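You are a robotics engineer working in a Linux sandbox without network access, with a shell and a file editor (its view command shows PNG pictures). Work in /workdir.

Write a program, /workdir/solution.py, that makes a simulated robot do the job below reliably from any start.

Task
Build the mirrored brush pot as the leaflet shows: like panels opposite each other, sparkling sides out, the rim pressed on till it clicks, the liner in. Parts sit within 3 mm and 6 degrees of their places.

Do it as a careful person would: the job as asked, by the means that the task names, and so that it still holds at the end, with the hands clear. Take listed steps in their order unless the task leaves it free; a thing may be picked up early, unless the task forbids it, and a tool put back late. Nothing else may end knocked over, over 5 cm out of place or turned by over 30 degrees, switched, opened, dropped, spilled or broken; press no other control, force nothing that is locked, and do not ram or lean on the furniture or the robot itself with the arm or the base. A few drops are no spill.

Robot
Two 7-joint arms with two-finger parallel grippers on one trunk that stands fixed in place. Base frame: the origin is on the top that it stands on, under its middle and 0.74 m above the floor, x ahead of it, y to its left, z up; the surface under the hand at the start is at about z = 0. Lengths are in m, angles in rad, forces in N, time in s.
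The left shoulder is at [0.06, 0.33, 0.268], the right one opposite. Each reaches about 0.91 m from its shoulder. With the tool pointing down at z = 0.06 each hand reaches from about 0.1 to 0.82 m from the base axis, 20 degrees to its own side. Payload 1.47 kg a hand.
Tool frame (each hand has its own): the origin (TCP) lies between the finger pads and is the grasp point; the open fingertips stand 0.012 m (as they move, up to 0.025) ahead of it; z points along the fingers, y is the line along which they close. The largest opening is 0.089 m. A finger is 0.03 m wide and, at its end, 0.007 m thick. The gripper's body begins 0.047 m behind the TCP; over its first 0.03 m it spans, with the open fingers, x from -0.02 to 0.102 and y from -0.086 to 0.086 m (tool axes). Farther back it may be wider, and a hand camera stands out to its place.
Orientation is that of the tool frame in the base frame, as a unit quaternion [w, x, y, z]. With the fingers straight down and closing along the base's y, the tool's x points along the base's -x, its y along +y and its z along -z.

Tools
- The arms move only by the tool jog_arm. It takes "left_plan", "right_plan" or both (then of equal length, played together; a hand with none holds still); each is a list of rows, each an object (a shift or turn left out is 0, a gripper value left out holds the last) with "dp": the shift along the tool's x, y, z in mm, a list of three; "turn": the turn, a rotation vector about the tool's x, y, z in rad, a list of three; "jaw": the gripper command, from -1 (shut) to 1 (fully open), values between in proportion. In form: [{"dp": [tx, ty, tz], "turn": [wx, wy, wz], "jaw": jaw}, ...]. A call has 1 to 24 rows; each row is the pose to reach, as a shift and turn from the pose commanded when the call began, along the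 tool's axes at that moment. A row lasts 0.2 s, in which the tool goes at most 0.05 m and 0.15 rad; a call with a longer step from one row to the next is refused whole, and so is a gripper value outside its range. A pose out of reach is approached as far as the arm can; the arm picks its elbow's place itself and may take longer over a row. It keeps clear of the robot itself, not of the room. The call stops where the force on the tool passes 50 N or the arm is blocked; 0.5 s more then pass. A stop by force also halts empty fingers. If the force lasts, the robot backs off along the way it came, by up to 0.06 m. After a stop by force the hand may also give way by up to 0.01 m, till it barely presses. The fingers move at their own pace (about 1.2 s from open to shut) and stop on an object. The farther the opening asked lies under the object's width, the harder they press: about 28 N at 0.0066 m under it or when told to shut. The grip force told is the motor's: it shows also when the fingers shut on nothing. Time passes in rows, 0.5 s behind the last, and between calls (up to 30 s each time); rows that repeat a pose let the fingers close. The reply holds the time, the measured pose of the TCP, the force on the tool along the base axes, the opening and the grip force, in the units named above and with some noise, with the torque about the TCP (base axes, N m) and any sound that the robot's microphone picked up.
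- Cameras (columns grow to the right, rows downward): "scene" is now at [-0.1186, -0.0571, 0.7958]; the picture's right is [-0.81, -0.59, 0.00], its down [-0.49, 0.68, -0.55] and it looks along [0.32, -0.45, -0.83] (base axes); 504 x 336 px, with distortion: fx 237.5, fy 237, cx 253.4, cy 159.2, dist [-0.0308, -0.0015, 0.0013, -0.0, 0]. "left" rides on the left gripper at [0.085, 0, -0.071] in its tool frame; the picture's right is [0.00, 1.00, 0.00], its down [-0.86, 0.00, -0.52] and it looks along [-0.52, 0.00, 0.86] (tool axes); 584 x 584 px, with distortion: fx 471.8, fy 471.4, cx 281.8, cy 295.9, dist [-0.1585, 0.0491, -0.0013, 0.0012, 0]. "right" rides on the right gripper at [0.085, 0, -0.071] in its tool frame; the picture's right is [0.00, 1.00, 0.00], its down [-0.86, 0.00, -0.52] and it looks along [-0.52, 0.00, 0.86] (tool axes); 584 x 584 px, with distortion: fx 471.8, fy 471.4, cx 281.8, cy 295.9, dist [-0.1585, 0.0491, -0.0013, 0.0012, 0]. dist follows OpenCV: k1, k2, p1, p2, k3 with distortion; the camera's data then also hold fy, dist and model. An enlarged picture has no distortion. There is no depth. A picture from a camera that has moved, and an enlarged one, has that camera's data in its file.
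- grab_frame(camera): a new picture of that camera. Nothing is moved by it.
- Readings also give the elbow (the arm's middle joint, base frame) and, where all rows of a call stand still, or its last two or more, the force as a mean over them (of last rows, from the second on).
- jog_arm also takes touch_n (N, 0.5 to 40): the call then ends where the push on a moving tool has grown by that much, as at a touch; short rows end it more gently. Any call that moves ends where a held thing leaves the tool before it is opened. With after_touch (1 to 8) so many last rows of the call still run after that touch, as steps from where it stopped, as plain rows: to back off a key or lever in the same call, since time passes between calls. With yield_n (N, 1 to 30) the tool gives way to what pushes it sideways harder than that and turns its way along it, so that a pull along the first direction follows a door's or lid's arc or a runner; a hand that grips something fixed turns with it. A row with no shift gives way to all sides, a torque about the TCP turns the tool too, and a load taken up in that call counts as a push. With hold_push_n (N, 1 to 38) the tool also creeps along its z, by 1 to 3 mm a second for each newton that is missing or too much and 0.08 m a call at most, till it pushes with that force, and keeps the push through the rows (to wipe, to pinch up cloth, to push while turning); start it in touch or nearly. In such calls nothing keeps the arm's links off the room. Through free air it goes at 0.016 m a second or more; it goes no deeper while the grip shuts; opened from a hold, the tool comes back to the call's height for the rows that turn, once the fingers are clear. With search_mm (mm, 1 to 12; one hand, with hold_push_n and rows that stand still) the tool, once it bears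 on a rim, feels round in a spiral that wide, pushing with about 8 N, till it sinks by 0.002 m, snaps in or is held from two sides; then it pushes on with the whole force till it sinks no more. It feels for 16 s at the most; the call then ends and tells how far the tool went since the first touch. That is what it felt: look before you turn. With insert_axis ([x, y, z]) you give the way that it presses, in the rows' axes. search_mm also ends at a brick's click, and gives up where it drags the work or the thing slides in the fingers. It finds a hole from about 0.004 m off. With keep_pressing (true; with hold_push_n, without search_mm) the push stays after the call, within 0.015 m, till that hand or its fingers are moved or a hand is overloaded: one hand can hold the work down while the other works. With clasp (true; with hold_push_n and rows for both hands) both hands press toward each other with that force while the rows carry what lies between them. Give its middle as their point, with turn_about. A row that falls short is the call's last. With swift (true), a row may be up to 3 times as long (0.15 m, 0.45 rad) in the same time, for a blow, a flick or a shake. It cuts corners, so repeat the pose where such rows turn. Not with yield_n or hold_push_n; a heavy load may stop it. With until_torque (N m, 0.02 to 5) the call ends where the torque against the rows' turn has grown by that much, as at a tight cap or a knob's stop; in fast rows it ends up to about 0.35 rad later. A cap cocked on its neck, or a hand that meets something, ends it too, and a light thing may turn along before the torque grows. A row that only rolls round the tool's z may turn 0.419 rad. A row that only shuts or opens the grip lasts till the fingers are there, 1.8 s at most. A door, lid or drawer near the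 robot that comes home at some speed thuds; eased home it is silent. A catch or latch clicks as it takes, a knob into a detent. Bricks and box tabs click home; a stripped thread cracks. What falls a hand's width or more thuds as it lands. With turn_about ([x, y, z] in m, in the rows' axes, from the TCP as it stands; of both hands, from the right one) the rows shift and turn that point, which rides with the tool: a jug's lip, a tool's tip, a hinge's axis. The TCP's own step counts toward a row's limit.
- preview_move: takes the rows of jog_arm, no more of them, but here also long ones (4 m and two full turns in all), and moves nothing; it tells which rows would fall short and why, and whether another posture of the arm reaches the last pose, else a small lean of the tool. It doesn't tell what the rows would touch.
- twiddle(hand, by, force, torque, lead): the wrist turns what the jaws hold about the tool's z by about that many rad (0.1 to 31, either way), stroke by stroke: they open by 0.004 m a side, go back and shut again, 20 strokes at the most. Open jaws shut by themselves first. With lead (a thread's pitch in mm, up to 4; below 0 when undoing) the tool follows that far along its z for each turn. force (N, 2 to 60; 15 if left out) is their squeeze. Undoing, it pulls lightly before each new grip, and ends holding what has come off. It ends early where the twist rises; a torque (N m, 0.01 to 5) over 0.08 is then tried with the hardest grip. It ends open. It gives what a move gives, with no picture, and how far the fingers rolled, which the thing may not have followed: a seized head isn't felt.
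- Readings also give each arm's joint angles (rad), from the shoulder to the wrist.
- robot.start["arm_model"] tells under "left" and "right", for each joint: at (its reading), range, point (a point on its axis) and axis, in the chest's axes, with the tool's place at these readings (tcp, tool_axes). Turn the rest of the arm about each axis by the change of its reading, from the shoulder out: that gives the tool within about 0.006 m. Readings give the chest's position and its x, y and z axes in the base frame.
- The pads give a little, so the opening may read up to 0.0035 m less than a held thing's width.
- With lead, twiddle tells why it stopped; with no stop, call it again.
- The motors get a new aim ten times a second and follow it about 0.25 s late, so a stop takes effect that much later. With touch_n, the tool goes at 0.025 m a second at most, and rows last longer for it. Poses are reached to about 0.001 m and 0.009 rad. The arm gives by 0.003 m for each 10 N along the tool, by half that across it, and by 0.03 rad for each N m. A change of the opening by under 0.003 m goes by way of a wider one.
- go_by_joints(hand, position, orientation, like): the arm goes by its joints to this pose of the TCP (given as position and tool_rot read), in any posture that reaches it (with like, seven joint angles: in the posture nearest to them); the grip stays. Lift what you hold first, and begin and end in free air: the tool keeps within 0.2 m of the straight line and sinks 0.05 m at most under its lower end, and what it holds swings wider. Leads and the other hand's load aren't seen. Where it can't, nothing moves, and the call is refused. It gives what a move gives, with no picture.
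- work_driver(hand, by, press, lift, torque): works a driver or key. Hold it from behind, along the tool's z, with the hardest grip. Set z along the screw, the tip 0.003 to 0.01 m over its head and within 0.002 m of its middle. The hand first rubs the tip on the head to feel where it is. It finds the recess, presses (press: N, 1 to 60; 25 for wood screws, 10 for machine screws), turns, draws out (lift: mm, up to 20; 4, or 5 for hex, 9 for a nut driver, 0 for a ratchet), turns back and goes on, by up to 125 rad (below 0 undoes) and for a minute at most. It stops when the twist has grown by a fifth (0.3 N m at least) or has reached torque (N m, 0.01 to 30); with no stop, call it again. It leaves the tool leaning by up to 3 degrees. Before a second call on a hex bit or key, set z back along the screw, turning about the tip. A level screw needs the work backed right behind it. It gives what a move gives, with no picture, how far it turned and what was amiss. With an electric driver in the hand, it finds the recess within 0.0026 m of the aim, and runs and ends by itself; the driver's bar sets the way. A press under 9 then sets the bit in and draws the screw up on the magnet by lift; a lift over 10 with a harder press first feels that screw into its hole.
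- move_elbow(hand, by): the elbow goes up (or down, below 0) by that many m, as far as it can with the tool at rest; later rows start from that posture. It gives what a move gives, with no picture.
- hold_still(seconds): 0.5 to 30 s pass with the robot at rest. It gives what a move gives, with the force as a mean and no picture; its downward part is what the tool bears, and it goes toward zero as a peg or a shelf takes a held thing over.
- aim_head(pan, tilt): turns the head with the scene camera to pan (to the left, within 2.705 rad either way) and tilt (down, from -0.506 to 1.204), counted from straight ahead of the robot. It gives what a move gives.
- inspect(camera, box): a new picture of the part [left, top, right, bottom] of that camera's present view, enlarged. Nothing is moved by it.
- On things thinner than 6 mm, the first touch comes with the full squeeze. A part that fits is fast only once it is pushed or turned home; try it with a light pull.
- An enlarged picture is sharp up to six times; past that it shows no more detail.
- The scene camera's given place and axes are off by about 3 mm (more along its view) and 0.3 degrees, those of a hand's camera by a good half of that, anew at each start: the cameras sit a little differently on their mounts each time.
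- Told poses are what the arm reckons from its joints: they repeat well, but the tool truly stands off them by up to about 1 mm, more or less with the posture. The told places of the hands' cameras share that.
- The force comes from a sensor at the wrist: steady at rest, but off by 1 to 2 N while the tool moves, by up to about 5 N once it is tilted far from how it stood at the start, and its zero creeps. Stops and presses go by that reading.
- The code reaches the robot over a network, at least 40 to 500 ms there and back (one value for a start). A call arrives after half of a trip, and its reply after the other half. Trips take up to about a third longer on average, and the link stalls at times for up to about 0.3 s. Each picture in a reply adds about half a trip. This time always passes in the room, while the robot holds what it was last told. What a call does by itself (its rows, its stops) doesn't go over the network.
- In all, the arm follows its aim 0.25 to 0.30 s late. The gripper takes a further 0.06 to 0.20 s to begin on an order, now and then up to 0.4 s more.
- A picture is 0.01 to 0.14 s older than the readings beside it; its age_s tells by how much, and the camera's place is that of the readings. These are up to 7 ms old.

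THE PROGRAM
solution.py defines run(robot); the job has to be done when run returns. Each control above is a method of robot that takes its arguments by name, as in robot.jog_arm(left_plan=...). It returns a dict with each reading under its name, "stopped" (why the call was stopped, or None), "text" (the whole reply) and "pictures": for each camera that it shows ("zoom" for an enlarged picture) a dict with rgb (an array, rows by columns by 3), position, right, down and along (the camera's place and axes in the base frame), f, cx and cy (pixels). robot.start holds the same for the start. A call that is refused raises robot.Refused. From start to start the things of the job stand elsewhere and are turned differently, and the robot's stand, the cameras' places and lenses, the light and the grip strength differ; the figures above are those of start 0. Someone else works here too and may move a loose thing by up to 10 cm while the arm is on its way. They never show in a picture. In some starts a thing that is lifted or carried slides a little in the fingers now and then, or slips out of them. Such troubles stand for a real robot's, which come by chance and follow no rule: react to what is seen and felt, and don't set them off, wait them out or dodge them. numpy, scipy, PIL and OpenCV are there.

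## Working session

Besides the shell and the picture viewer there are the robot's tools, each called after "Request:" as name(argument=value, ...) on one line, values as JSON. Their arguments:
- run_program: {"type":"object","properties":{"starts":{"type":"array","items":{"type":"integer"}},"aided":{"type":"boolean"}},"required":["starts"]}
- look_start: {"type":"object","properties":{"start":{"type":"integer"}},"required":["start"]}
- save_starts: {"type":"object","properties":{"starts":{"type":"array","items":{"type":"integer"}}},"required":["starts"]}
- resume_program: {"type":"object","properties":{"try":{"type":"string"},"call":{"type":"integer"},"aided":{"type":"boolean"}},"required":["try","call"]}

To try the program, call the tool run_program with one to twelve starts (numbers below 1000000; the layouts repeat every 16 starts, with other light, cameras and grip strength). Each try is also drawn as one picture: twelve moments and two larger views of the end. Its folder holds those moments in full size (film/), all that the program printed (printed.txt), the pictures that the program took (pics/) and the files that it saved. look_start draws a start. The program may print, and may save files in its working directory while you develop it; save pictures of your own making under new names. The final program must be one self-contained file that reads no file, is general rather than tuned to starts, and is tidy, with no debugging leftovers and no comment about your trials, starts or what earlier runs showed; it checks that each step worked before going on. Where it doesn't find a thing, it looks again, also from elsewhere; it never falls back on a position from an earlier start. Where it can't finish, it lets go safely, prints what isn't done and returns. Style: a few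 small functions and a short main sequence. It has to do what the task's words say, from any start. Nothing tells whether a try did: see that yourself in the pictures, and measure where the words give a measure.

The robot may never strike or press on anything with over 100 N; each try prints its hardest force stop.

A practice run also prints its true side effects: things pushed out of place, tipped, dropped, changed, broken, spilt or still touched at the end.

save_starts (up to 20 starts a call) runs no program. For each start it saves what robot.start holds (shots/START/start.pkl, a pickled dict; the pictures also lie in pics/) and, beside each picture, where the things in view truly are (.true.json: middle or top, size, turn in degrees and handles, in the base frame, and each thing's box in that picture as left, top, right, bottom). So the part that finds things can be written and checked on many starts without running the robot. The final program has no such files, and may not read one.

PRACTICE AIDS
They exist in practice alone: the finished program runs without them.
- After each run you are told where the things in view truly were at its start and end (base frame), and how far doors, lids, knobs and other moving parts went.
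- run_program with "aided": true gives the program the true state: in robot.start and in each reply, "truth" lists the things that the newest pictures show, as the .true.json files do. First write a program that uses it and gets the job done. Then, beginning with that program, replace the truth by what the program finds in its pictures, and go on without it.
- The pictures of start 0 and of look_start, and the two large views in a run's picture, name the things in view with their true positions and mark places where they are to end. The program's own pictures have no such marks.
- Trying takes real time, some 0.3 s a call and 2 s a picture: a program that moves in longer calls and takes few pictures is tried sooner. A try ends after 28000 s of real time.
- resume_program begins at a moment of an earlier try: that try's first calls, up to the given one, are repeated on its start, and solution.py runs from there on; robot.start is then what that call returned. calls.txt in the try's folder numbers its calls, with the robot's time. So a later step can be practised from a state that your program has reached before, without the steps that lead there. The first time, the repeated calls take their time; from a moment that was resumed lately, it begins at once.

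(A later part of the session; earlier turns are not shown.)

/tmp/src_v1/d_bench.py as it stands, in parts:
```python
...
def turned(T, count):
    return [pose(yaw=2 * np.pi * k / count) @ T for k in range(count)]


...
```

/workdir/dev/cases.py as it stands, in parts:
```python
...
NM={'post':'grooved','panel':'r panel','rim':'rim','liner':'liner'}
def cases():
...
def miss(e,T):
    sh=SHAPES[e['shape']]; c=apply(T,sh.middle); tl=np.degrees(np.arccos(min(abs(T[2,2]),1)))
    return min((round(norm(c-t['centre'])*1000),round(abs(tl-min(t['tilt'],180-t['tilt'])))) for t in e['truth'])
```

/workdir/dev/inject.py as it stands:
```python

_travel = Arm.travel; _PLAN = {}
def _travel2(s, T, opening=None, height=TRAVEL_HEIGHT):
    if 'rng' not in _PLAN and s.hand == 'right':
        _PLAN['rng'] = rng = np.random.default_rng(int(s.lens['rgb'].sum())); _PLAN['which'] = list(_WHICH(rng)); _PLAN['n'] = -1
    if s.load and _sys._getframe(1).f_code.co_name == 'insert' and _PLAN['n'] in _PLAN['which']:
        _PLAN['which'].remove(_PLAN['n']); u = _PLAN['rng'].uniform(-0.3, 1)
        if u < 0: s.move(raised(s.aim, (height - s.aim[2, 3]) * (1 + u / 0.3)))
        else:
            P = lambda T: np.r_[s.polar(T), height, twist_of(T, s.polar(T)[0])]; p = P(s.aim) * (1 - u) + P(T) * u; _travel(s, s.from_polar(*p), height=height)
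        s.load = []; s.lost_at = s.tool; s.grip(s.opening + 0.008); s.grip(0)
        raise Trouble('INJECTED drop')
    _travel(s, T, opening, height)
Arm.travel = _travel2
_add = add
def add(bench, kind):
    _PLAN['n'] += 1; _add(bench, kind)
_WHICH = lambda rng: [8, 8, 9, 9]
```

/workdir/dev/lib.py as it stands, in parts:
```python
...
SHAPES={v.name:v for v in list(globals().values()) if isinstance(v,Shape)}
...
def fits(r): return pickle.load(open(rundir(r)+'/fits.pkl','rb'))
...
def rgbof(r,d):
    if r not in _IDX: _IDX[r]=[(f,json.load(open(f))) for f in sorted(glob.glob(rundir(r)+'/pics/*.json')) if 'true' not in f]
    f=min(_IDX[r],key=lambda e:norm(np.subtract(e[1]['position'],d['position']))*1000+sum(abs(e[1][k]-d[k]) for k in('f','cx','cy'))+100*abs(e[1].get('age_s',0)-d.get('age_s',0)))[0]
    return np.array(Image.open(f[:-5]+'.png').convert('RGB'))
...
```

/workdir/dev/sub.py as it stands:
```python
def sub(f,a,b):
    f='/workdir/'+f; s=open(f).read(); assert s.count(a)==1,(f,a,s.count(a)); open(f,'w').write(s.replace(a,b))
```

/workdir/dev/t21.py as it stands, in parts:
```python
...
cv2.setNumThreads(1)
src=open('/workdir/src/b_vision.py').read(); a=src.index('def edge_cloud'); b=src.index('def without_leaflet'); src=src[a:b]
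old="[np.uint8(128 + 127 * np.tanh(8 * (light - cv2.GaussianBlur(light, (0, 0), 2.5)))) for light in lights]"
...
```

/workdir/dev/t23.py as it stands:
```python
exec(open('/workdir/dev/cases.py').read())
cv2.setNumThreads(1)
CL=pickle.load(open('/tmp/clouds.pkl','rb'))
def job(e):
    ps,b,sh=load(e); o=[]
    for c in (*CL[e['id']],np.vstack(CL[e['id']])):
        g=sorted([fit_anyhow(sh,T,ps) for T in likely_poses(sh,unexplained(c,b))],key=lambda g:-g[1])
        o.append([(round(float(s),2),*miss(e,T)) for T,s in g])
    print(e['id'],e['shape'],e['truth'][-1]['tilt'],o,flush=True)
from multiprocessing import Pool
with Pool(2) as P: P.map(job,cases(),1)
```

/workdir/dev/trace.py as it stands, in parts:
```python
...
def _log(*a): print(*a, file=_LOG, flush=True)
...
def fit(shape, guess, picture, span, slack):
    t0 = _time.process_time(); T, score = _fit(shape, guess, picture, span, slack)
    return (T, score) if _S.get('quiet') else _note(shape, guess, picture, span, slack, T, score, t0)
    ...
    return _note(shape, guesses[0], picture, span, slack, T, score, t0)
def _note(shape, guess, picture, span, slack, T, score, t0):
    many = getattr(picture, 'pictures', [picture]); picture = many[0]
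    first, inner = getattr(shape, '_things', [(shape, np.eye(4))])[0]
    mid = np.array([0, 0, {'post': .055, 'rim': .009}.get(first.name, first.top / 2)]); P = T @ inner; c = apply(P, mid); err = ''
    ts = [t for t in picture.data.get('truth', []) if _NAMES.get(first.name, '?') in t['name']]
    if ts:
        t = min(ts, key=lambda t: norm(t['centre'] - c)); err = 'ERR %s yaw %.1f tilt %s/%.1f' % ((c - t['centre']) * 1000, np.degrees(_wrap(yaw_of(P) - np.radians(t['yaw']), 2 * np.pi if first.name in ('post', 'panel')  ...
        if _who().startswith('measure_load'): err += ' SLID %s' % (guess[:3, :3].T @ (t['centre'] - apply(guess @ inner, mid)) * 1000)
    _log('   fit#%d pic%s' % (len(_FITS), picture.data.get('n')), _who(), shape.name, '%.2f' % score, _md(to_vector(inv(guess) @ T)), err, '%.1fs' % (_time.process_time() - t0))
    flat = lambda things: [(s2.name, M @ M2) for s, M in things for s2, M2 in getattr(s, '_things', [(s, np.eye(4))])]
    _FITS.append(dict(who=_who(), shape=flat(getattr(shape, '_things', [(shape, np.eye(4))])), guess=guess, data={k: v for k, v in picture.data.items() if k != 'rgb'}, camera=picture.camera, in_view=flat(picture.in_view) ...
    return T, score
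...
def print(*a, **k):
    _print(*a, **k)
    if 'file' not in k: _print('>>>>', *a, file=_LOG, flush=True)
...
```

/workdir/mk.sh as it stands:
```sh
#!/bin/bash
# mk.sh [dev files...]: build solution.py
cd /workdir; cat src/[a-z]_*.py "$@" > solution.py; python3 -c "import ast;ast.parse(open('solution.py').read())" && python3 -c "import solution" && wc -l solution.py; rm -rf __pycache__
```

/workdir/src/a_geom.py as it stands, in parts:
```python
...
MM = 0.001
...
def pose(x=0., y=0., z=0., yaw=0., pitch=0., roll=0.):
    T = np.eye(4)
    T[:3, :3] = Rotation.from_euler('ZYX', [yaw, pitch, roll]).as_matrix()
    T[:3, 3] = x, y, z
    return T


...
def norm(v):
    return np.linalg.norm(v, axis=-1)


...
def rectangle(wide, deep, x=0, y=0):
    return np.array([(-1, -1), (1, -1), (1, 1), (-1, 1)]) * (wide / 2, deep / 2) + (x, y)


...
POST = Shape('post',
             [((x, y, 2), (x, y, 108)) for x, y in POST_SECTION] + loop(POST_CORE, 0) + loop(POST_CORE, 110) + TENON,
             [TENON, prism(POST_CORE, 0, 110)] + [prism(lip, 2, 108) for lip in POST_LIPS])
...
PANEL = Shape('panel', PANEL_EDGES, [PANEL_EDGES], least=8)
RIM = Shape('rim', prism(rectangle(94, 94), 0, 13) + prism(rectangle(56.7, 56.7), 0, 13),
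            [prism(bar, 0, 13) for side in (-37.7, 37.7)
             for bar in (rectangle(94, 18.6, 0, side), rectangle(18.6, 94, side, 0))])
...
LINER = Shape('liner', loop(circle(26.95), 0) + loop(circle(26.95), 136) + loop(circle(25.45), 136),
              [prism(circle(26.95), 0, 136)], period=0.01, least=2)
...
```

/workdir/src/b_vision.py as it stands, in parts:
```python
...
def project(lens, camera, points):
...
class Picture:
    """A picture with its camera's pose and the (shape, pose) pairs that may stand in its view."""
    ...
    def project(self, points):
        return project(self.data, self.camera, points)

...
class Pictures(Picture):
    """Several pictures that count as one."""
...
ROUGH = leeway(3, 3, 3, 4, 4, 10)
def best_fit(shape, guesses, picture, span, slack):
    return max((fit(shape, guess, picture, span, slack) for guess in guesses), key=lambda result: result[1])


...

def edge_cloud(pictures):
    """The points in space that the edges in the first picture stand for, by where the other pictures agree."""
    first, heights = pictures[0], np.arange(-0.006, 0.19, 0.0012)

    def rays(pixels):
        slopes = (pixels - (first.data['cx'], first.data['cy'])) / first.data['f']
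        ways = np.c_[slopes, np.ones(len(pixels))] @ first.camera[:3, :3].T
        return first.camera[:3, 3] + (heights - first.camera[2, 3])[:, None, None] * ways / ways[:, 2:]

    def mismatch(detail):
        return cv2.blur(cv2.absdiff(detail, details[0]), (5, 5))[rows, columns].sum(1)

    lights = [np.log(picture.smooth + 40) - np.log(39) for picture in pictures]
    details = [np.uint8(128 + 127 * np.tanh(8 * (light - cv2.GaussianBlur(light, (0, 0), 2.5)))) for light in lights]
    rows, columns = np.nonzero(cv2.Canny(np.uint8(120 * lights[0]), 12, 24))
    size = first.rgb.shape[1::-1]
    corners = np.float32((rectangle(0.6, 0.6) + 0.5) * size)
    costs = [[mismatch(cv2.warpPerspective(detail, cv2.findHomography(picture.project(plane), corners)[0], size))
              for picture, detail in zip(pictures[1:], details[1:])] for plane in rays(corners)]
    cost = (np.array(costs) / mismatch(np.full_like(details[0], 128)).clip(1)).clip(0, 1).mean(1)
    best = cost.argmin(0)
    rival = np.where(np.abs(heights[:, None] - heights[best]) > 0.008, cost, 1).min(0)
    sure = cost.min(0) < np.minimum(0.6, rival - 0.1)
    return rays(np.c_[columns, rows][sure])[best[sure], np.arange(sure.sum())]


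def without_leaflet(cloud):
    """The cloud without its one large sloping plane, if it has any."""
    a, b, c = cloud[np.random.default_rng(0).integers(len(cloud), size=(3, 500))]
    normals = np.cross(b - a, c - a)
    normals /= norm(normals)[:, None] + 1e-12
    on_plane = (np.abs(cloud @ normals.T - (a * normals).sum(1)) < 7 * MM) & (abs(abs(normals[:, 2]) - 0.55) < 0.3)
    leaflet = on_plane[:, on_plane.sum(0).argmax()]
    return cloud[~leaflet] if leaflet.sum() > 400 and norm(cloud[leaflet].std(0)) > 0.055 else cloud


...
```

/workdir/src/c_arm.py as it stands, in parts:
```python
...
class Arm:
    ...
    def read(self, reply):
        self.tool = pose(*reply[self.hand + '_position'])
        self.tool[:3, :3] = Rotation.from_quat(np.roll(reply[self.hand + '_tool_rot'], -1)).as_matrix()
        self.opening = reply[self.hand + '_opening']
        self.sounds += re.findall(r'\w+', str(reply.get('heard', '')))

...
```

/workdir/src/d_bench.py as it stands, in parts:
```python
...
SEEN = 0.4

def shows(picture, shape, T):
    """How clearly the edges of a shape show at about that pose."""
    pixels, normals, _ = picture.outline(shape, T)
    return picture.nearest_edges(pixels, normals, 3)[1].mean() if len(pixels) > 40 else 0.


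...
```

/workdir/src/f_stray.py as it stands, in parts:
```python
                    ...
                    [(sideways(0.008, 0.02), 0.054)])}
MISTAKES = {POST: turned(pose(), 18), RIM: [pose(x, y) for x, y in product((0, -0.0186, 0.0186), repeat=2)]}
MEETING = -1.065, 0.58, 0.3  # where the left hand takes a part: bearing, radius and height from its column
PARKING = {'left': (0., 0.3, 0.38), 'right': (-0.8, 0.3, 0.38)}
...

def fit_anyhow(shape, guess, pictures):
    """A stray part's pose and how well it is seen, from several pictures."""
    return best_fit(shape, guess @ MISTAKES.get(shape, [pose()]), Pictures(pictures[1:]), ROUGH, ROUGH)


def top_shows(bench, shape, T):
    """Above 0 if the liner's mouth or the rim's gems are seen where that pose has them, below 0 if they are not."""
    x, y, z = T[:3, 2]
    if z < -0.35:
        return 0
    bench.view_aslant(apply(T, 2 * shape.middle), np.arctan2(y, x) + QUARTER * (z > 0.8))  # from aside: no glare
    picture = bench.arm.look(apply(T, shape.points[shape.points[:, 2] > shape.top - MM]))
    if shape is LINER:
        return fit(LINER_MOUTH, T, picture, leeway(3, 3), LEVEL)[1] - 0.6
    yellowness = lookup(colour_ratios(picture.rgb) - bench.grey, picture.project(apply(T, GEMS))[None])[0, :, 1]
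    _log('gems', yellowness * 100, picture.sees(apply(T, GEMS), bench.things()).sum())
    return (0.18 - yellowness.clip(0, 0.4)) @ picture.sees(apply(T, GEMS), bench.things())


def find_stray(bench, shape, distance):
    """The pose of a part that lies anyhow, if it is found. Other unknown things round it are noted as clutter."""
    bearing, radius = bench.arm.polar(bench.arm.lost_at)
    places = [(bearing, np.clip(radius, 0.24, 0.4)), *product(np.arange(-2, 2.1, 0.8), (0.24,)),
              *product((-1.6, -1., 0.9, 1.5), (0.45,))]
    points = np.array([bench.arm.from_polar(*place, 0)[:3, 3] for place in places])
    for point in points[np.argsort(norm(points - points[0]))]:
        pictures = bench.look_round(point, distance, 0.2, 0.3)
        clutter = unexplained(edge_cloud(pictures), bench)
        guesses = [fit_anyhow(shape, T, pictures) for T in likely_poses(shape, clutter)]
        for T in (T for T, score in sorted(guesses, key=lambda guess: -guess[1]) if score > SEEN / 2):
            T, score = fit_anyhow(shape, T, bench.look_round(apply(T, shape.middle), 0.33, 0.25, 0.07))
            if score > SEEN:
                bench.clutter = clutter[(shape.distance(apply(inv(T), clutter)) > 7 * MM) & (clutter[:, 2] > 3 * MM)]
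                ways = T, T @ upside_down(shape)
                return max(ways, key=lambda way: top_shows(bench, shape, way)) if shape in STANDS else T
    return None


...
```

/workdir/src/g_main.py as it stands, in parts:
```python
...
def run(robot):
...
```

```bash
cd /workdir && pkill -f t23.py; tail -3 /tmp/t23.txt | cut -c1-150; grep -E "026_49:106" /tmp/t23.txt; cat > /tmp/ed.py <<'EOF'
exec(open('/workdir/dev/sub.py').read())
f='src/b_vision.py'
s=open('/workdir/'+f).read(); a=s.index("def edge_cloud("); b=s.index("def without_leaflet")
s=s[:a]+'''def triangulate(pictures, details, edges, window):
    """The points in space that the first picture's edge pixels stand for, by where the details of all agree."""
    first, heights, (rows, columns) = pictures[0], np.arange(-0.006, 0.19, 0.0012), np.nonzero(edges)
    details, size = [np.uint8(128 + 127 * np.tanh(detail)) for detail in details], edges.shape[::-1]

    def rays(pixels):
        slopes = (pixels - (first.data['cx'], first.data['cy'])) / first.data['f']
        ways = np.c_[slopes, np.ones(len(pixels))] @ first.camera[:3, :3].T
        return first.camera[:3, 3] + (heights - first.camera[2, 3])[:, None, None] * ways / ways[:, 2:]

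    def mismatch(detail):
        return cv2.blur(cv2.absdiff(detail, details[0]), (window, window))[rows, columns].sum(1)

    corners = np.float32((rectangle(0.6, 0.6) + 0.5) * size)
    costs = [[mismatch(cv2.warpPerspective(detail, cv2.findHomography(picture.project(plane), corners)[0], size))
              for picture, detail in zip(pictures[1:], details[1:])] for plane in rays(corners)]
    cost = (np.float32(costs) / mismatch(np.full_like(details[0], 128)).clip(1)).clip(0, 1).mean(1)
    best = cost.argmin(0)
    rival = np.where(np.abs(heights[:, None] - heights[best]) > 0.008, cost, 1).min(0)
    sure = cost.min(0) < np.minimum(0.6, rival - 0.1)
    return rays(np.c_[columns, rows][sure])[best[sure], np.arange(sure.sum())]


def edge_cloud(pictures):
    """The edges that several pictures show, as points in space: matched by their shading, and by their run."""
    lights = [np.log(picture.smooth + 40) - np.log(39) for picture in pictures]
    edges = [cv2.Canny(np.uint8(120 * light), 12, 24) > 0 for light in lights]
    shading = [8 * (light - cv2.GaussianBlur(light, (0, 0), 2.5)) for light in lights]
    runs = [3 * cv2.GaussianBlur(picture.field * mask[..., None], (0, 0), 1.) for picture, mask in zip(pictures, edges)]
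    return np.vstack([triangulate(pictures, shading, edges[0], 5), triangulate(pictures, runs, edges[0], 7)])


'''+s[b:]
open('/workdir/'+f,'w').write(s)
f='src/f_stray.py'
sub(f,"MISTAKES = {POST: turned(pose(), 18), RIM: [pose(x, y) for x, y in product((0, -0.0186, 0.0186), repeat=2)]}\n",
"""MISTAKES = {  # by what a first fit may be off, in rounds
    POST: [turned(pose(), 18), [pose(z=z * MM) for z in range(-18, 19, 6)]],
    PANEL: [[pose(z=z * MM) for z in range(-42, 43, 6)]],
    RIM: [[pose(x, y) for x, y in product((0, -0.0186, 0.0186), repeat=2)]],
    LINER: [[pose(z=z) for z in (0, -LINER.top, LINER.top)]]}
""")
sub(f,'''def fit_anyhow(shape, guess, pictures):
    """A stray part's pose and how well it is seen, from several pictures."""
    return best_fit(shape, guess @ MISTAKES.get(shape, [pose()]), Pictures(pictures[1:]), ROUGH, ROUGH)
''','''def fit_anyhow(shape, T, pictures):
    """A stray part's pose from several pictures, and how well it is seen there, its two ends included."""
    pictures, ends = Pictures(pictures[1:]), copy(shape)
    for mistakes in MISTAKES[shape]:
        T, score = best_fit(shape, T @ mistakes, pictures, ROUGH, ROUGH)
    outer = np.abs(shape.points - shape.middle)[:, 2] > shape.middle[2] - MM
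    ends.points, ends.ways = shape.points[outer], shape.ways[outer]
    _log('ends', round(shows(pictures, ends, T, 1), 2))
    return T, min(score, shows(pictures, ends, T, 1))
''')
sub('src/d_bench.py',"def shows(picture, shape, T):","def shows(picture, shape, T, reach=3):")
sub('src/d_bench.py',"normals, 3)[1].mean() if len","normals, reach)[1].mean() if len")
EOF
python3 /tmp/ed.py; cat > dev/t25.py <<'EOF'
exec(open('/workdir/dev/cases.py').read())
cv2.setNumThreads(1)
def job(a):
    r,k,f=a; un=lambda L:[(SHAPES[n],M) for n,M in L]
    ps=[Picture(dict(d,rgb=rgbof(r,d)),c,un(v)) for d,c,v in [(f['data'],f['camera'],f['in_view'])]+f['more']]
    sh=SHAPES[f['shape'][0][0]]; T=f['T']; P=Pictures(ps)
    T,s=best_fit(sh,T@MISTAKES[sh][-1],P,ROUGH,ROUGH)
    ends=copy(sh); o=np.abs(sh.points - sh.middle)[:, 2] > sh.middle[2] - MM; ends.points,ends.ways=sh.points[o],sh.ways[o]
    tr=[t for t in f['data']['truth'] if NM[sh.name] in t['name']]
    m=miss(dict(shape=sh.name,truth=tr),T) if tr else (999,0)
    return sh.name,f['data']['f']>700,m[0]<6,round(float(s),2),round(float(shows(P,ends,T,1)),2),m[0]
J=[]
for d in sorted(glob.glob('/workdir/runs/0[23]*_start*')):
    r=os.path.basename(d)
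    if int(r[:3])<25 or not os.path.exists(d+'/fits.pkl'): continue
    J+=[(r,k,f) for k,f in enumerate(fits(r)) if f['who'].startswith('fit_anyhow') and (f['data']['f']>700 or f['score']>.4 and f['shape'][0][0]=='post')]
from multiprocessing import Pool
with Pool(2) as P: R=P.map(job,J,1)
for key in sorted({x[:3] for x in R}): print(key,' '.join('%.2f/%.2f'%x[3:5]+('' if key[2] else '(%d)'%x[5]) for x in R if x[:3]==key))
EOF
time OMP_NUM_THREADS=1 python3 dev/t25.py
```

```text
028_57:142 rim 0 [[(0.77, 3, 0), (0.7, 1, 0), (0.09, 198, 27)], [(0.76, 3, 0), (0.72, 2, 3), (0.7, 1, 0)], [(0.77, 3, 0), (0.71, 2, 2), (0.38, 235, 90
028_57:173 rim 165 [[(0.8, 2, 0)], [(0.8, 2, 0), (0.8, 2, 0), (0.76, 3, 1)], [(0.81, 2, 0), (0.8, 2, 0), (0.8, 4, 1)]]
028_57:154 rim 18 [[(0.83, 2, 0), (0.82, 2, 0)], [(0.82, 2, 0), (0.82, 2, 0), (0.81, 2, 0)], [(0.82, 2, 0), (0.82, 2, 0), (0.82, 2, 0)]]
026_49:106 panel 32 [[(0.56, 3, 1), (0.21, 53, 56), (0.07, 149, 54)], [(0.62, 1, 3)], [(0.66, 1, 2), (0.22, 29, 44), (0.04, 151, 55)]]
('liner', True, False) 0.56/0.56(135)
('liner', True, True) 0.77/0.79 0.60/0.61 0.58/0.59 0.57/0.57
('panel', True, False) 0.22/0.06(37) 0.23/0.10(22) 0.33/0.20(532) 0.32/0.37(519) 0.21/0.04(333) 0.21/0.04(322) 0.20/0.12(619) 0.20/0.06(379) 0.25/0.14(377) 0.32/0.17(532) 0.32/0.43(584) 0.44/0.77(559) 0.18/0.13(74) 0.24/0.11(37) 0.22/0.04(31)
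('panel', True, True) 0.58/0.62
('post', False, False) 0.55/0.14(6) 0.61/0.12(7) 0.61/0.37(214) 0.57/0.07(338) 0.53/0.11(319) 0.58/0.19(322) 0.65/0.07(323) 0.47/0.24(215) 0.61/0.12(14) 0.58/0.12(14) 0.46/0.18(220) 0.63/0.09(17) 0.71/0.21(10) 0.68/0.12(14) 0.63/0.11(17) 0.69/0.15(6) 0.55/0.15(21) 0.70/0.19(6) 0.50/0.17(20) 0.61/0.10(13)
('post', False, True) 0.73/0.40 0.75/0.42 0.68/0.51 0.66/0.51 0.75/0.36 0.74/0.45 0.64/0.21 0.78/0.35 0.63/0.24 0.78/0.38 0.80/0.32 0.82/0.46 0.65/0.25 0.65/0.26 0.83/0.49 0.83/0.49 0.80/0.45 0.76/0.37 0.60/0.21 0.79/0.42 0.79/0.46 0.78/0.48 0.74/0.36 0.72/0.34 0.79/0.45 0.73/0.29
('post', True, False) 0.40/0.10(219)
('post', True, True) 0.79/0.52 0.74/0.52 0.75/0.51 0.71/0.63 0.68/0.38 0.64/0.33 0.74/0.42 0.74/0.32 0.64/0.36 0.65/0.29 0.70/0.46 0.73/0.39 0.64/0.38 0.64/0.46 0.67/0.42 0.71/0.32 0.64/0.38
('rim', True, False) 0.29/0.30(236) 0.26/0.28(237) 0.29/0.30(265)
('rim', True, True) 0.77/0.79 0.87/0.88 0.65/0.66 0.82/0.83 0.75/0.77 0.84/0.85 0.80/0.81 0.85/0.88 0.91/0.93 0.82/0.84 0.87/0.88 0.70/0.72 0.77/0.77 0.89/0.92 0.89/0.93 0.81/0.82 0.80/0.81 0.78/0.81 0.71/0.75
real	8m50.462s
user	14m33.819s
sys	2m10.298s
```

```bash
cd /workdir && cat > /tmp/ed.py <<'EOF'
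exec(open('/workdir/dev/sub.py').read())
f='src/f_stray.py'
s=open('/workdir/'+f).read(); a=s.index("def fit_anyhow("); b=s.index("def top_shows")
s=s[:a]+'''def fit_anyhow(shape, T, pictures):
    """A stray part's pose from several pictures, and how well it is seen there, above all its two ends."""
    pictures, ends = Pictures(pictures[1:]), copy(shape)
    outer = np.abs(shape.points - shape.middle)[:, 2] > shape.middle[2] - MM
    ends.points, ends.ways = shape.points[outer], shape.ways[outer]

    def judged(guess):
        found, score = fit(shape, guess, pictures, ROUGH, ROUGH)
        return found, min(score, (score + shows(pictures, ends, found, 1)) / 2)

    for mistakes in MISTAKES[shape]:
        T, best = max(map(judged, T @ mistakes), key=lambda result: result[1])
    return T, best


'''+s[b:]
open('/workdir/'+f,'w').write(s)
sub(f,"            if score > SEEN:\n","            if score > 0.36 + 0.35 * norm((T - bench.arm.lost_at)[:2, 3]):  # the farther off, the surer it has to be\n")
sub('dev/trace.py',"def _note(","""_anyhow = fit_anyhow
def fit_anyhow(shape, guess, pictures):
    t0 = _time.process_time(); _S['quiet'] = 1; T, score = _anyhow(shape, guess, pictures); _S['quiet'] = 0
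    return _note(shape, guess, Pictures(pictures[1:]), ROUGH, ROUGH, T, score, t0)
def _note(""")
sub('dev/inject.py',"[8, 8, 9, 9]","[rng.integers(4, 6), rng.integers(6, 8), 9]")
EOF
python3 /tmp/ed.py; ./mk.sh dev/trace.py dev/inject.py
```

```text
1472 solution.py
```

Request:
run_program(starts=[50,52,55,58], aided=true)

```text
start 50: the program ran to its end; ended at 4280 s after 2244 calls; force stops 1, the hardest at 59 N; side effects: pot liner is still touched; picture: runs/032_start50/film.png
truly, at the start (base frame, m): stone pot foot middle [0.197, -0.33, 0.012], turned -94.0 degrees; grooved post middle [0.206, -0.169, 0.079], turned 180.0 degrees; crushed mirror panel middle [0.136, -0.54, 0.064], turned -68.0 degrees; grooved post middle [0.206, -0.227, 0.079], turned 180.0 degrees; glitter panel middle [0.168, -0.629, 0.064], turned -68.0 degrees; crushed mirror panel middle [0.184, -0.521, 0.064], turned -68.0 degrees; grooved post middle [0.264, -0.227, 0.079], turned 180.0 degrees; glitter panel middle [0.217, -0.609, 0.064], turned -68.0 degrees; teal pot liner middle [0.318, -0.53, 0.068], turned 175.0 degrees; square pot rim middle [0.111, -0.137, 0.009], turned 81.0 degrees; brush pot leaflet middle [0.528, -0.343, 0.133], turned -80.0 degrees; braced canvas middle [0.27, 0.095, 0.008], turned 0.0 degrees; post block middle [0.235, -0.198, 0.012], turned -90.0 degrees; panel block middle [0.176, -0.575, 0.017], turned -68.0 degrees; short frame moulding middle [0.275, 0.216, 0.011], turned 180.0 degrees
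truly, at the end (base frame, m): stone pot foot middle [0.245, -0.336, 0.012], turned -103.0 degrees; grooved post middle [0.218, -0.292, 0.079], turned -103.0 degrees; crushed mirror panel middle [0.252, -0.3, 0.078], turned 167.0 degrees; grooved post middle [0.288, -0.308, 0.079], turned 167.0 degrees; glitter panel middle [0.21, -0.328, 0.078], turned -103.0 degrees; grooved post middle [0.202, -0.363, 0.079], turned -13.0 degrees; crushed mirror panel middle [0.236, -0.371, 0.078], turned -13.0 degrees; grooved post middle [0.272, -0.379, 0.079], turned 77.0 degrees; glitter panel middle [0.28, -0.343, 0.078], turned 77.0 degrees; teal pot liner middle [0.345, -0.183, 0.369], turned -112.0 degrees; square pot rim middle [0.245, -0.336, 0.143], turned -13.0 degrees; post block middle [0.234, -0.208, 0.012], turned -90.0 degrees; brush pot leaflet middle [0.528, -0.343, 0.133], turned -80.0 degrees; panel block middle [0.176, -0.575, 0.017], turned -68.0 degrees; braced canvas middle [0.27, 0.095, 0.008], turned 0.0 degrees
mirror panel: INJECTED drop
glitter panel: INJECTED drop
liner: INJECTED drop
liner: it found no way there; nothing moved
liner: it found no way there; nothing moved
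liner: it found no way there; nothing moved
liner: it found no way there; nothing moved
liner: it found no way there; nothing moved
liner: it found no way there; nothing moved
liner: it found no way there; nothing moved
liner: it found no way there; nothing moved
liner: it found no way there; nothing moved
liner: it found no way there; nothing moved
liner: it found no way there; nothing moved
liner: stopped (right hand): the force on the tool passed its limit at 59 N (the readings are from after the stop); the commanded pose is now the measured one
liner: it found no way there; nothing moved
liner: the fingers met something on their way
liner: the fingers met something on their way
liner: the fingers met something on their way
liner: the fingers met something on their way
liner: the fingers met something on their way
Not set in: liner (too much went wrong with the liner).
VERDICT 9 parts, worst mm/deg [1.4 0. ]

start 52: the program ran to its end; ended at 1637 s after 914 calls; force stops 0; side effects: none; picture: runs/032_start52/film.png
truly, at the start (base frame, m): stone pot foot middle [0.297, -0.35, 0.012], turned 75.0 degrees; grooved post middle [0.116, -0.172, 0.079], turned 174.0 degrees; crushed mirror panel middle [0.118, -0.497, 0.064], turned -81.0 degrees; grooved post middle [0.11, -0.23, 0.079], turned 174.0 degrees; glitter panel middle [0.129, -0.591, 0.064], turned -81.0 degrees; grooved post middle [0.173, -0.178, 0.079], turned 174.0 degrees; crushed mirror panel middle [0.169, -0.49, 0.064], turned -81.0 degrees; grooved post middle [0.168, -0.235, 0.079], turned 174.0 degrees; glitter panel middle [0.18, -0.583, 0.064], turned -81.0 degrees; teal pot liner middle [0.106, -0.73, 0.068], turned 41.0 degrees; square pot rim middle [0.342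, -0.066, 0.009], turned 44.0 degrees; panel block middle [0.149, -0.54, 0.017], turned -81.0 degrees; braced canvas middle [0.27, 0.095, 0.008], turned 0.0 degrees; post block middle [0.142, -0.204, 0.012], turned -96.0 degrees; short frame moulding middle [0.275, 0.216, 0.011], turned 180.0 degrees
truly, at the end (base frame, m): stone pot foot middle [0.297, -0.35, 0.012], turned 75.0 degrees; grooved post middle [0.322, -0.395, 0.079], turned 75.0 degrees; crushed mirror panel middle [0.262, -0.341, 0.078], turned -105.0 degrees; grooved post middle [0.253, -0.376, 0.079], turned -15.0 degrees; glitter panel middle [0.306, -0.315, 0.078], turned 165.0 degrees; grooved post middle [0.271, -0.306, 0.079], turned -105.0 degrees; crushed mirror panel middle [0.332, -0.36, 0.078], turned 75.0 degrees; grooved post middle [0.341, -0.324, 0.079], turned 165.0 degrees; glitter panel middle [0.288, -0.385, 0.078], turned 165.0 degrees; teal pot liner middle [0.297, -0.351, 0.092], turned 99.0 degrees; square pot rim middle [0.297, -0.35, 0.143], turned -104.0 degrees; short frame moulding middle [0.275, 0.294, 0.011], turned 180.0 degrees; panel block middle [0.149, -0.54, 0.017], turned -81.0 degrees; short frame moulding middle [0.275, 0.216, 0.011], turned 180.0 degrees; picture frame leaflet middle [0.569, 0.52, 0.133], turned -90.0 degrees; brush pot leaflet middle [0.549, -0.412, 0.133], turned -78.0 degrees
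mirror panel: INJECTED drop
glitter panel: INJECTED drop
liner: INJECTED drop
liner: it was not found
solution.py:590: RuntimeWarning: invalid value encountered in arccos
  balls, tilt = apply(T, HAND[:, :3]), np.arccos(min(-T[2, 2], 1))
The pot is built.
VERDICT 10 parts, worst mm/deg [  1. 180.]

start 55: the program ran to its end; ended at 1633 s after 835 calls; force stops 0; side effects: none; picture: runs/032_start55/film.png
truly, at the start (base frame, m): stone pot foot middle [0.222, -0.344, 0.012], turned 115.0 degrees; grooved post middle [0.148, -0.143, 0.079], turned 175.0 degrees; crushed mirror panel middle [0.237, -0.509, 0.064], turned -108.0 degrees; grooved post middle [0.142, -0.201, 0.079], turned 175.0 degrees; glitter panel middle [0.205, -0.597, 0.064], turned -108.0 degrees; grooved post middle [0.205, -0.148, 0.079], turned 175.0 degrees; crushed mirror panel middle [0.287, -0.525, 0.064], turned -108.0 degrees; grooved post middle [0.2, -0.206, 0.079], turned 175.0 degrees; glitter panel middle [0.254, -0.614, 0.064], turned -108.0 degrees; teal pot liner middle [0.08, -0.479, 0.068], turned 53.0 degrees; square pot rim middle [0.173, -0.038, 0.009], turned 83.0 degrees; braced canvas middle [0.27, 0.095, 0.008], turned 0.0 degrees; panel block middle [0.246, -0.561, 0.017], turned -108.0 degrees; post block middle [0.174, -0.174, 0.012], turned -95.0 degrees; short frame moulding middle [0.275, 0.217, 0.011], turned -180.0 degrees
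truly, at the end (base frame, m): stone pot foot middle [0.241, -0.339, 0.012], turned 121.0 degrees; grooved post middle [0.229, -0.388, 0.079], turned 30.0 degrees; grooved post middle [0.254, -0.289, 0.079], turned -147.0 degrees; glitter panel middle [0.259, -0.37, 0.078], turned 31.0 degrees; grooved post middle [0.192, -0.326, 0.079], turned -61.0 degrees; crushed mirror panel middle [0.272, -0.321, 0.078], turned 121.0 degrees; grooved post middle [0.291, -0.352, 0.079], turned -149.0 degrees; glitter panel middle [0.224, -0.308, 0.078], turned -149.0 degrees; teal pot liner middle [0.241, -0.338, 0.092], turned 131.0 degrees; square pot rim middle [0.241, -0.339, 0.143], turned 121.0 degrees; panel block middle [0.246, -0.561, 0.017], turned -108.0 degrees; brush pot leaflet middle [0.495, -0.455, 0.133], turned -81.0 degrees; short frame moulding middle [0.275, 0.295, 0.011], turned -180.0 degrees; short frame moulding middle [0.275, 0.217, 0.011], turned -180.0 degrees
post: it slipped out of the fingers
mirror panel: INJECTED drop
mirror panel: it slipped out of the fingers
glitter panel: INJECTED drop
liner: INJECTED drop
solution.py:590: RuntimeWarning: invalid value encountered in arccos
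  balls, tilt = apply(T, HAND[:, :3]), np.arccos(min(-T[2, 2], 1))
The pot is built.
VERDICT 10 parts, worst mm/deg [  1.5 180. ]

start 58: the program ran to its end; ended at 2479 s after 1141 calls; force stops 0; side effects: none; picture: runs/032_start58/film.png
truly, at the start (base frame, m): stone pot foot middle [0.258, -0.48, 0.012], turned -89.0 degrees; grooved post middle [0.025, -0.45, 0.079], turned -163.0 degrees; crushed mirror panel middle [0.176, -0.607, 0.064], turned -93.0 degrees; grooved post middle [0.041, -0.505, 0.079], turned -163.0 degrees; glitter panel middle [0.168, -0.7, 0.064], turned -93.0 degrees; crushed mirror panel middle [0.228, -0.609, 0.064], turned -93.0 degrees; grooved post middle [0.097, -0.489, 0.079], turned -163.0 degrees; glitter panel middle [0.22, -0.703, 0.064], turned -93.0 degrees; teal pot liner middle [0.161, -0.849, 0.068], turned -78.0 degrees; square pot rim middle [0.06, -0.206, 0.009], turned -155.0 degrees; braced canvas middle [0.22, -0.055, 0.008], turned 0.0 degrees; short frame moulding middle [0.225, 0.067, 0.011], turned -180.0 degrees; panel block middle [0.198, -0.655, 0.017], turned -93.0 degrees; short frame moulding middle [0.225, 0.145, 0.011], turned -180.0 degrees; post block middle [0.061, -0.469, 0.012], turned -73.0 degrees
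truly, at the end (base frame, m): stone pot foot middle [0.26, -0.481, 0.012], turned -88.0 degrees; grooved post middle [0.223, -0.446, 0.079], turned -88.0 degrees; crushed mirror panel middle [0.158, -0.48, 0.002], turned 7.0 degrees; grooved post middle [0.295, -0.443, 0.079], turned -178.0 degrees; glitter panel middle [0.17, -0.7, 0.064], turned -93.0 degrees; grooved post middle [0.225, -0.518, 0.079], turned 2.0 degrees; crushed mirror panel middle [0.262, -0.516, 0.078], turned 2.0 degrees; grooved post middle [0.298, -0.515, 0.079], turned 92.0 degrees; glitter panel middle [0.221, -0.703, 0.064], turned -93.0 degrees; teal pot liner middle [0.161, -0.849, 0.068], turned -78.0 degrees; square pot rim middle [0.06, -0.206, 0.009], turned -155.0 degrees; picture frame leaflet middle [0.519, 0.37, 0.133], turned -90.0 degrees; brush pot leaflet middle [0.487, -0.452, 0.133], turned -90.0 degrees; panel block middle [0.198, -0.655, 0.017], turned -93.0 degrees; post block middle [0.062, -0.47, 0.012], turned -73.0 degrees; short frame moulding middle [0.225, 0.145, 0.011], turned -180.0 degrees
mirror panel: INJECTED drop
mirror panel: the fingers met something on their way
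mirror panel: the fingers met something on their way
mirror panel: the fingers met something on their way
mirror panel: the fingers met something on their way
mirror panel: the fingers met something on their way
mirror panel: the fingers met something on their way
mirror panel: the fingers met something on their way
mirror panel: the fingers met something on their way
mirror panel: the fingers met something on their way
mirror panel: the fingers met something on their way
mirror panel: the fingers met something on their way
mirror panel: the fingers met something on their way
mirror panel: the fingers met something on their way
mirror panel: the fingers met something on their way
mirror panel: the fingers met something on their way
mirror panel: the fingers met something on their way
mirror panel: the fingers met something on their way
mirror panel: the fingers met something on their way
mirror panel: the fingers met something on their way
mirror panel: the fingers met something on their way
Not set in: mirror panel, glitter panel, glitter panel, rim, liner (too much went wrong with the mirror panel).
VERDICT 5 parts, worst mm/deg [1.1 3. ]
```

```bash
cd /workdir; ls; ls src dev; wc -l src/*.py; cat mk.sh; ls runs | tail -20
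```

```text
dev
lg.sh
log.txt
mk.sh
pics
runs
seg.sh
shots
solution.py
src
start0
dev:
base.py
cases.py
drop.py
e1.py
e2.py
e3.py
e4.py
elbow.py
inject.py
lib.py
sheet.py
show.py
st.py
sub.py
t1.py
t10.py
t11.py
t12.py
t13.py
t14.py
t15.py
t16.py
t17.py
t18.py
t19.py
t2.py
t20.py
t21.py
t22.py
t23.py
t24.py
t25.py
t3.py
t4.py
t5.py
t6.py
t7.py
t8.py
t9.py
tools.py
trace.py
x1.py
x2.py

src:
a_geom.py
b_vision.py
c_arm.py
d_bench.py
e_handle.py
f_stray.py
g_main.py
  229 src/a_geom.py
  285 src/b_vision.py
  178 src/c_arm.py
  210 src/d_bench.py
  133 src/e_handle.py
  167 src/f_stray.py
  163 src/g_main.py
 1365 total
#!/bin/bash
# mk.sh [dev files...]: build solution.py
cd /workdir; cat src/[a-z]_*.py "$@" > solution.py; python3 -c "import ast;ast.parse(open('solution.py').read())" && python3 -c "import solution" && wc -l solution.py; rm -rf __pycache__
026_start48
026_start49
026_start60
027_start49
027_start55
027_start57
027_start62
028_start49
028_start55
028_start57
028_start62
029_start49
030_start49
031_start49
031_start55
031_start57
032_start50
032_start52
032_start55
032_start58
```

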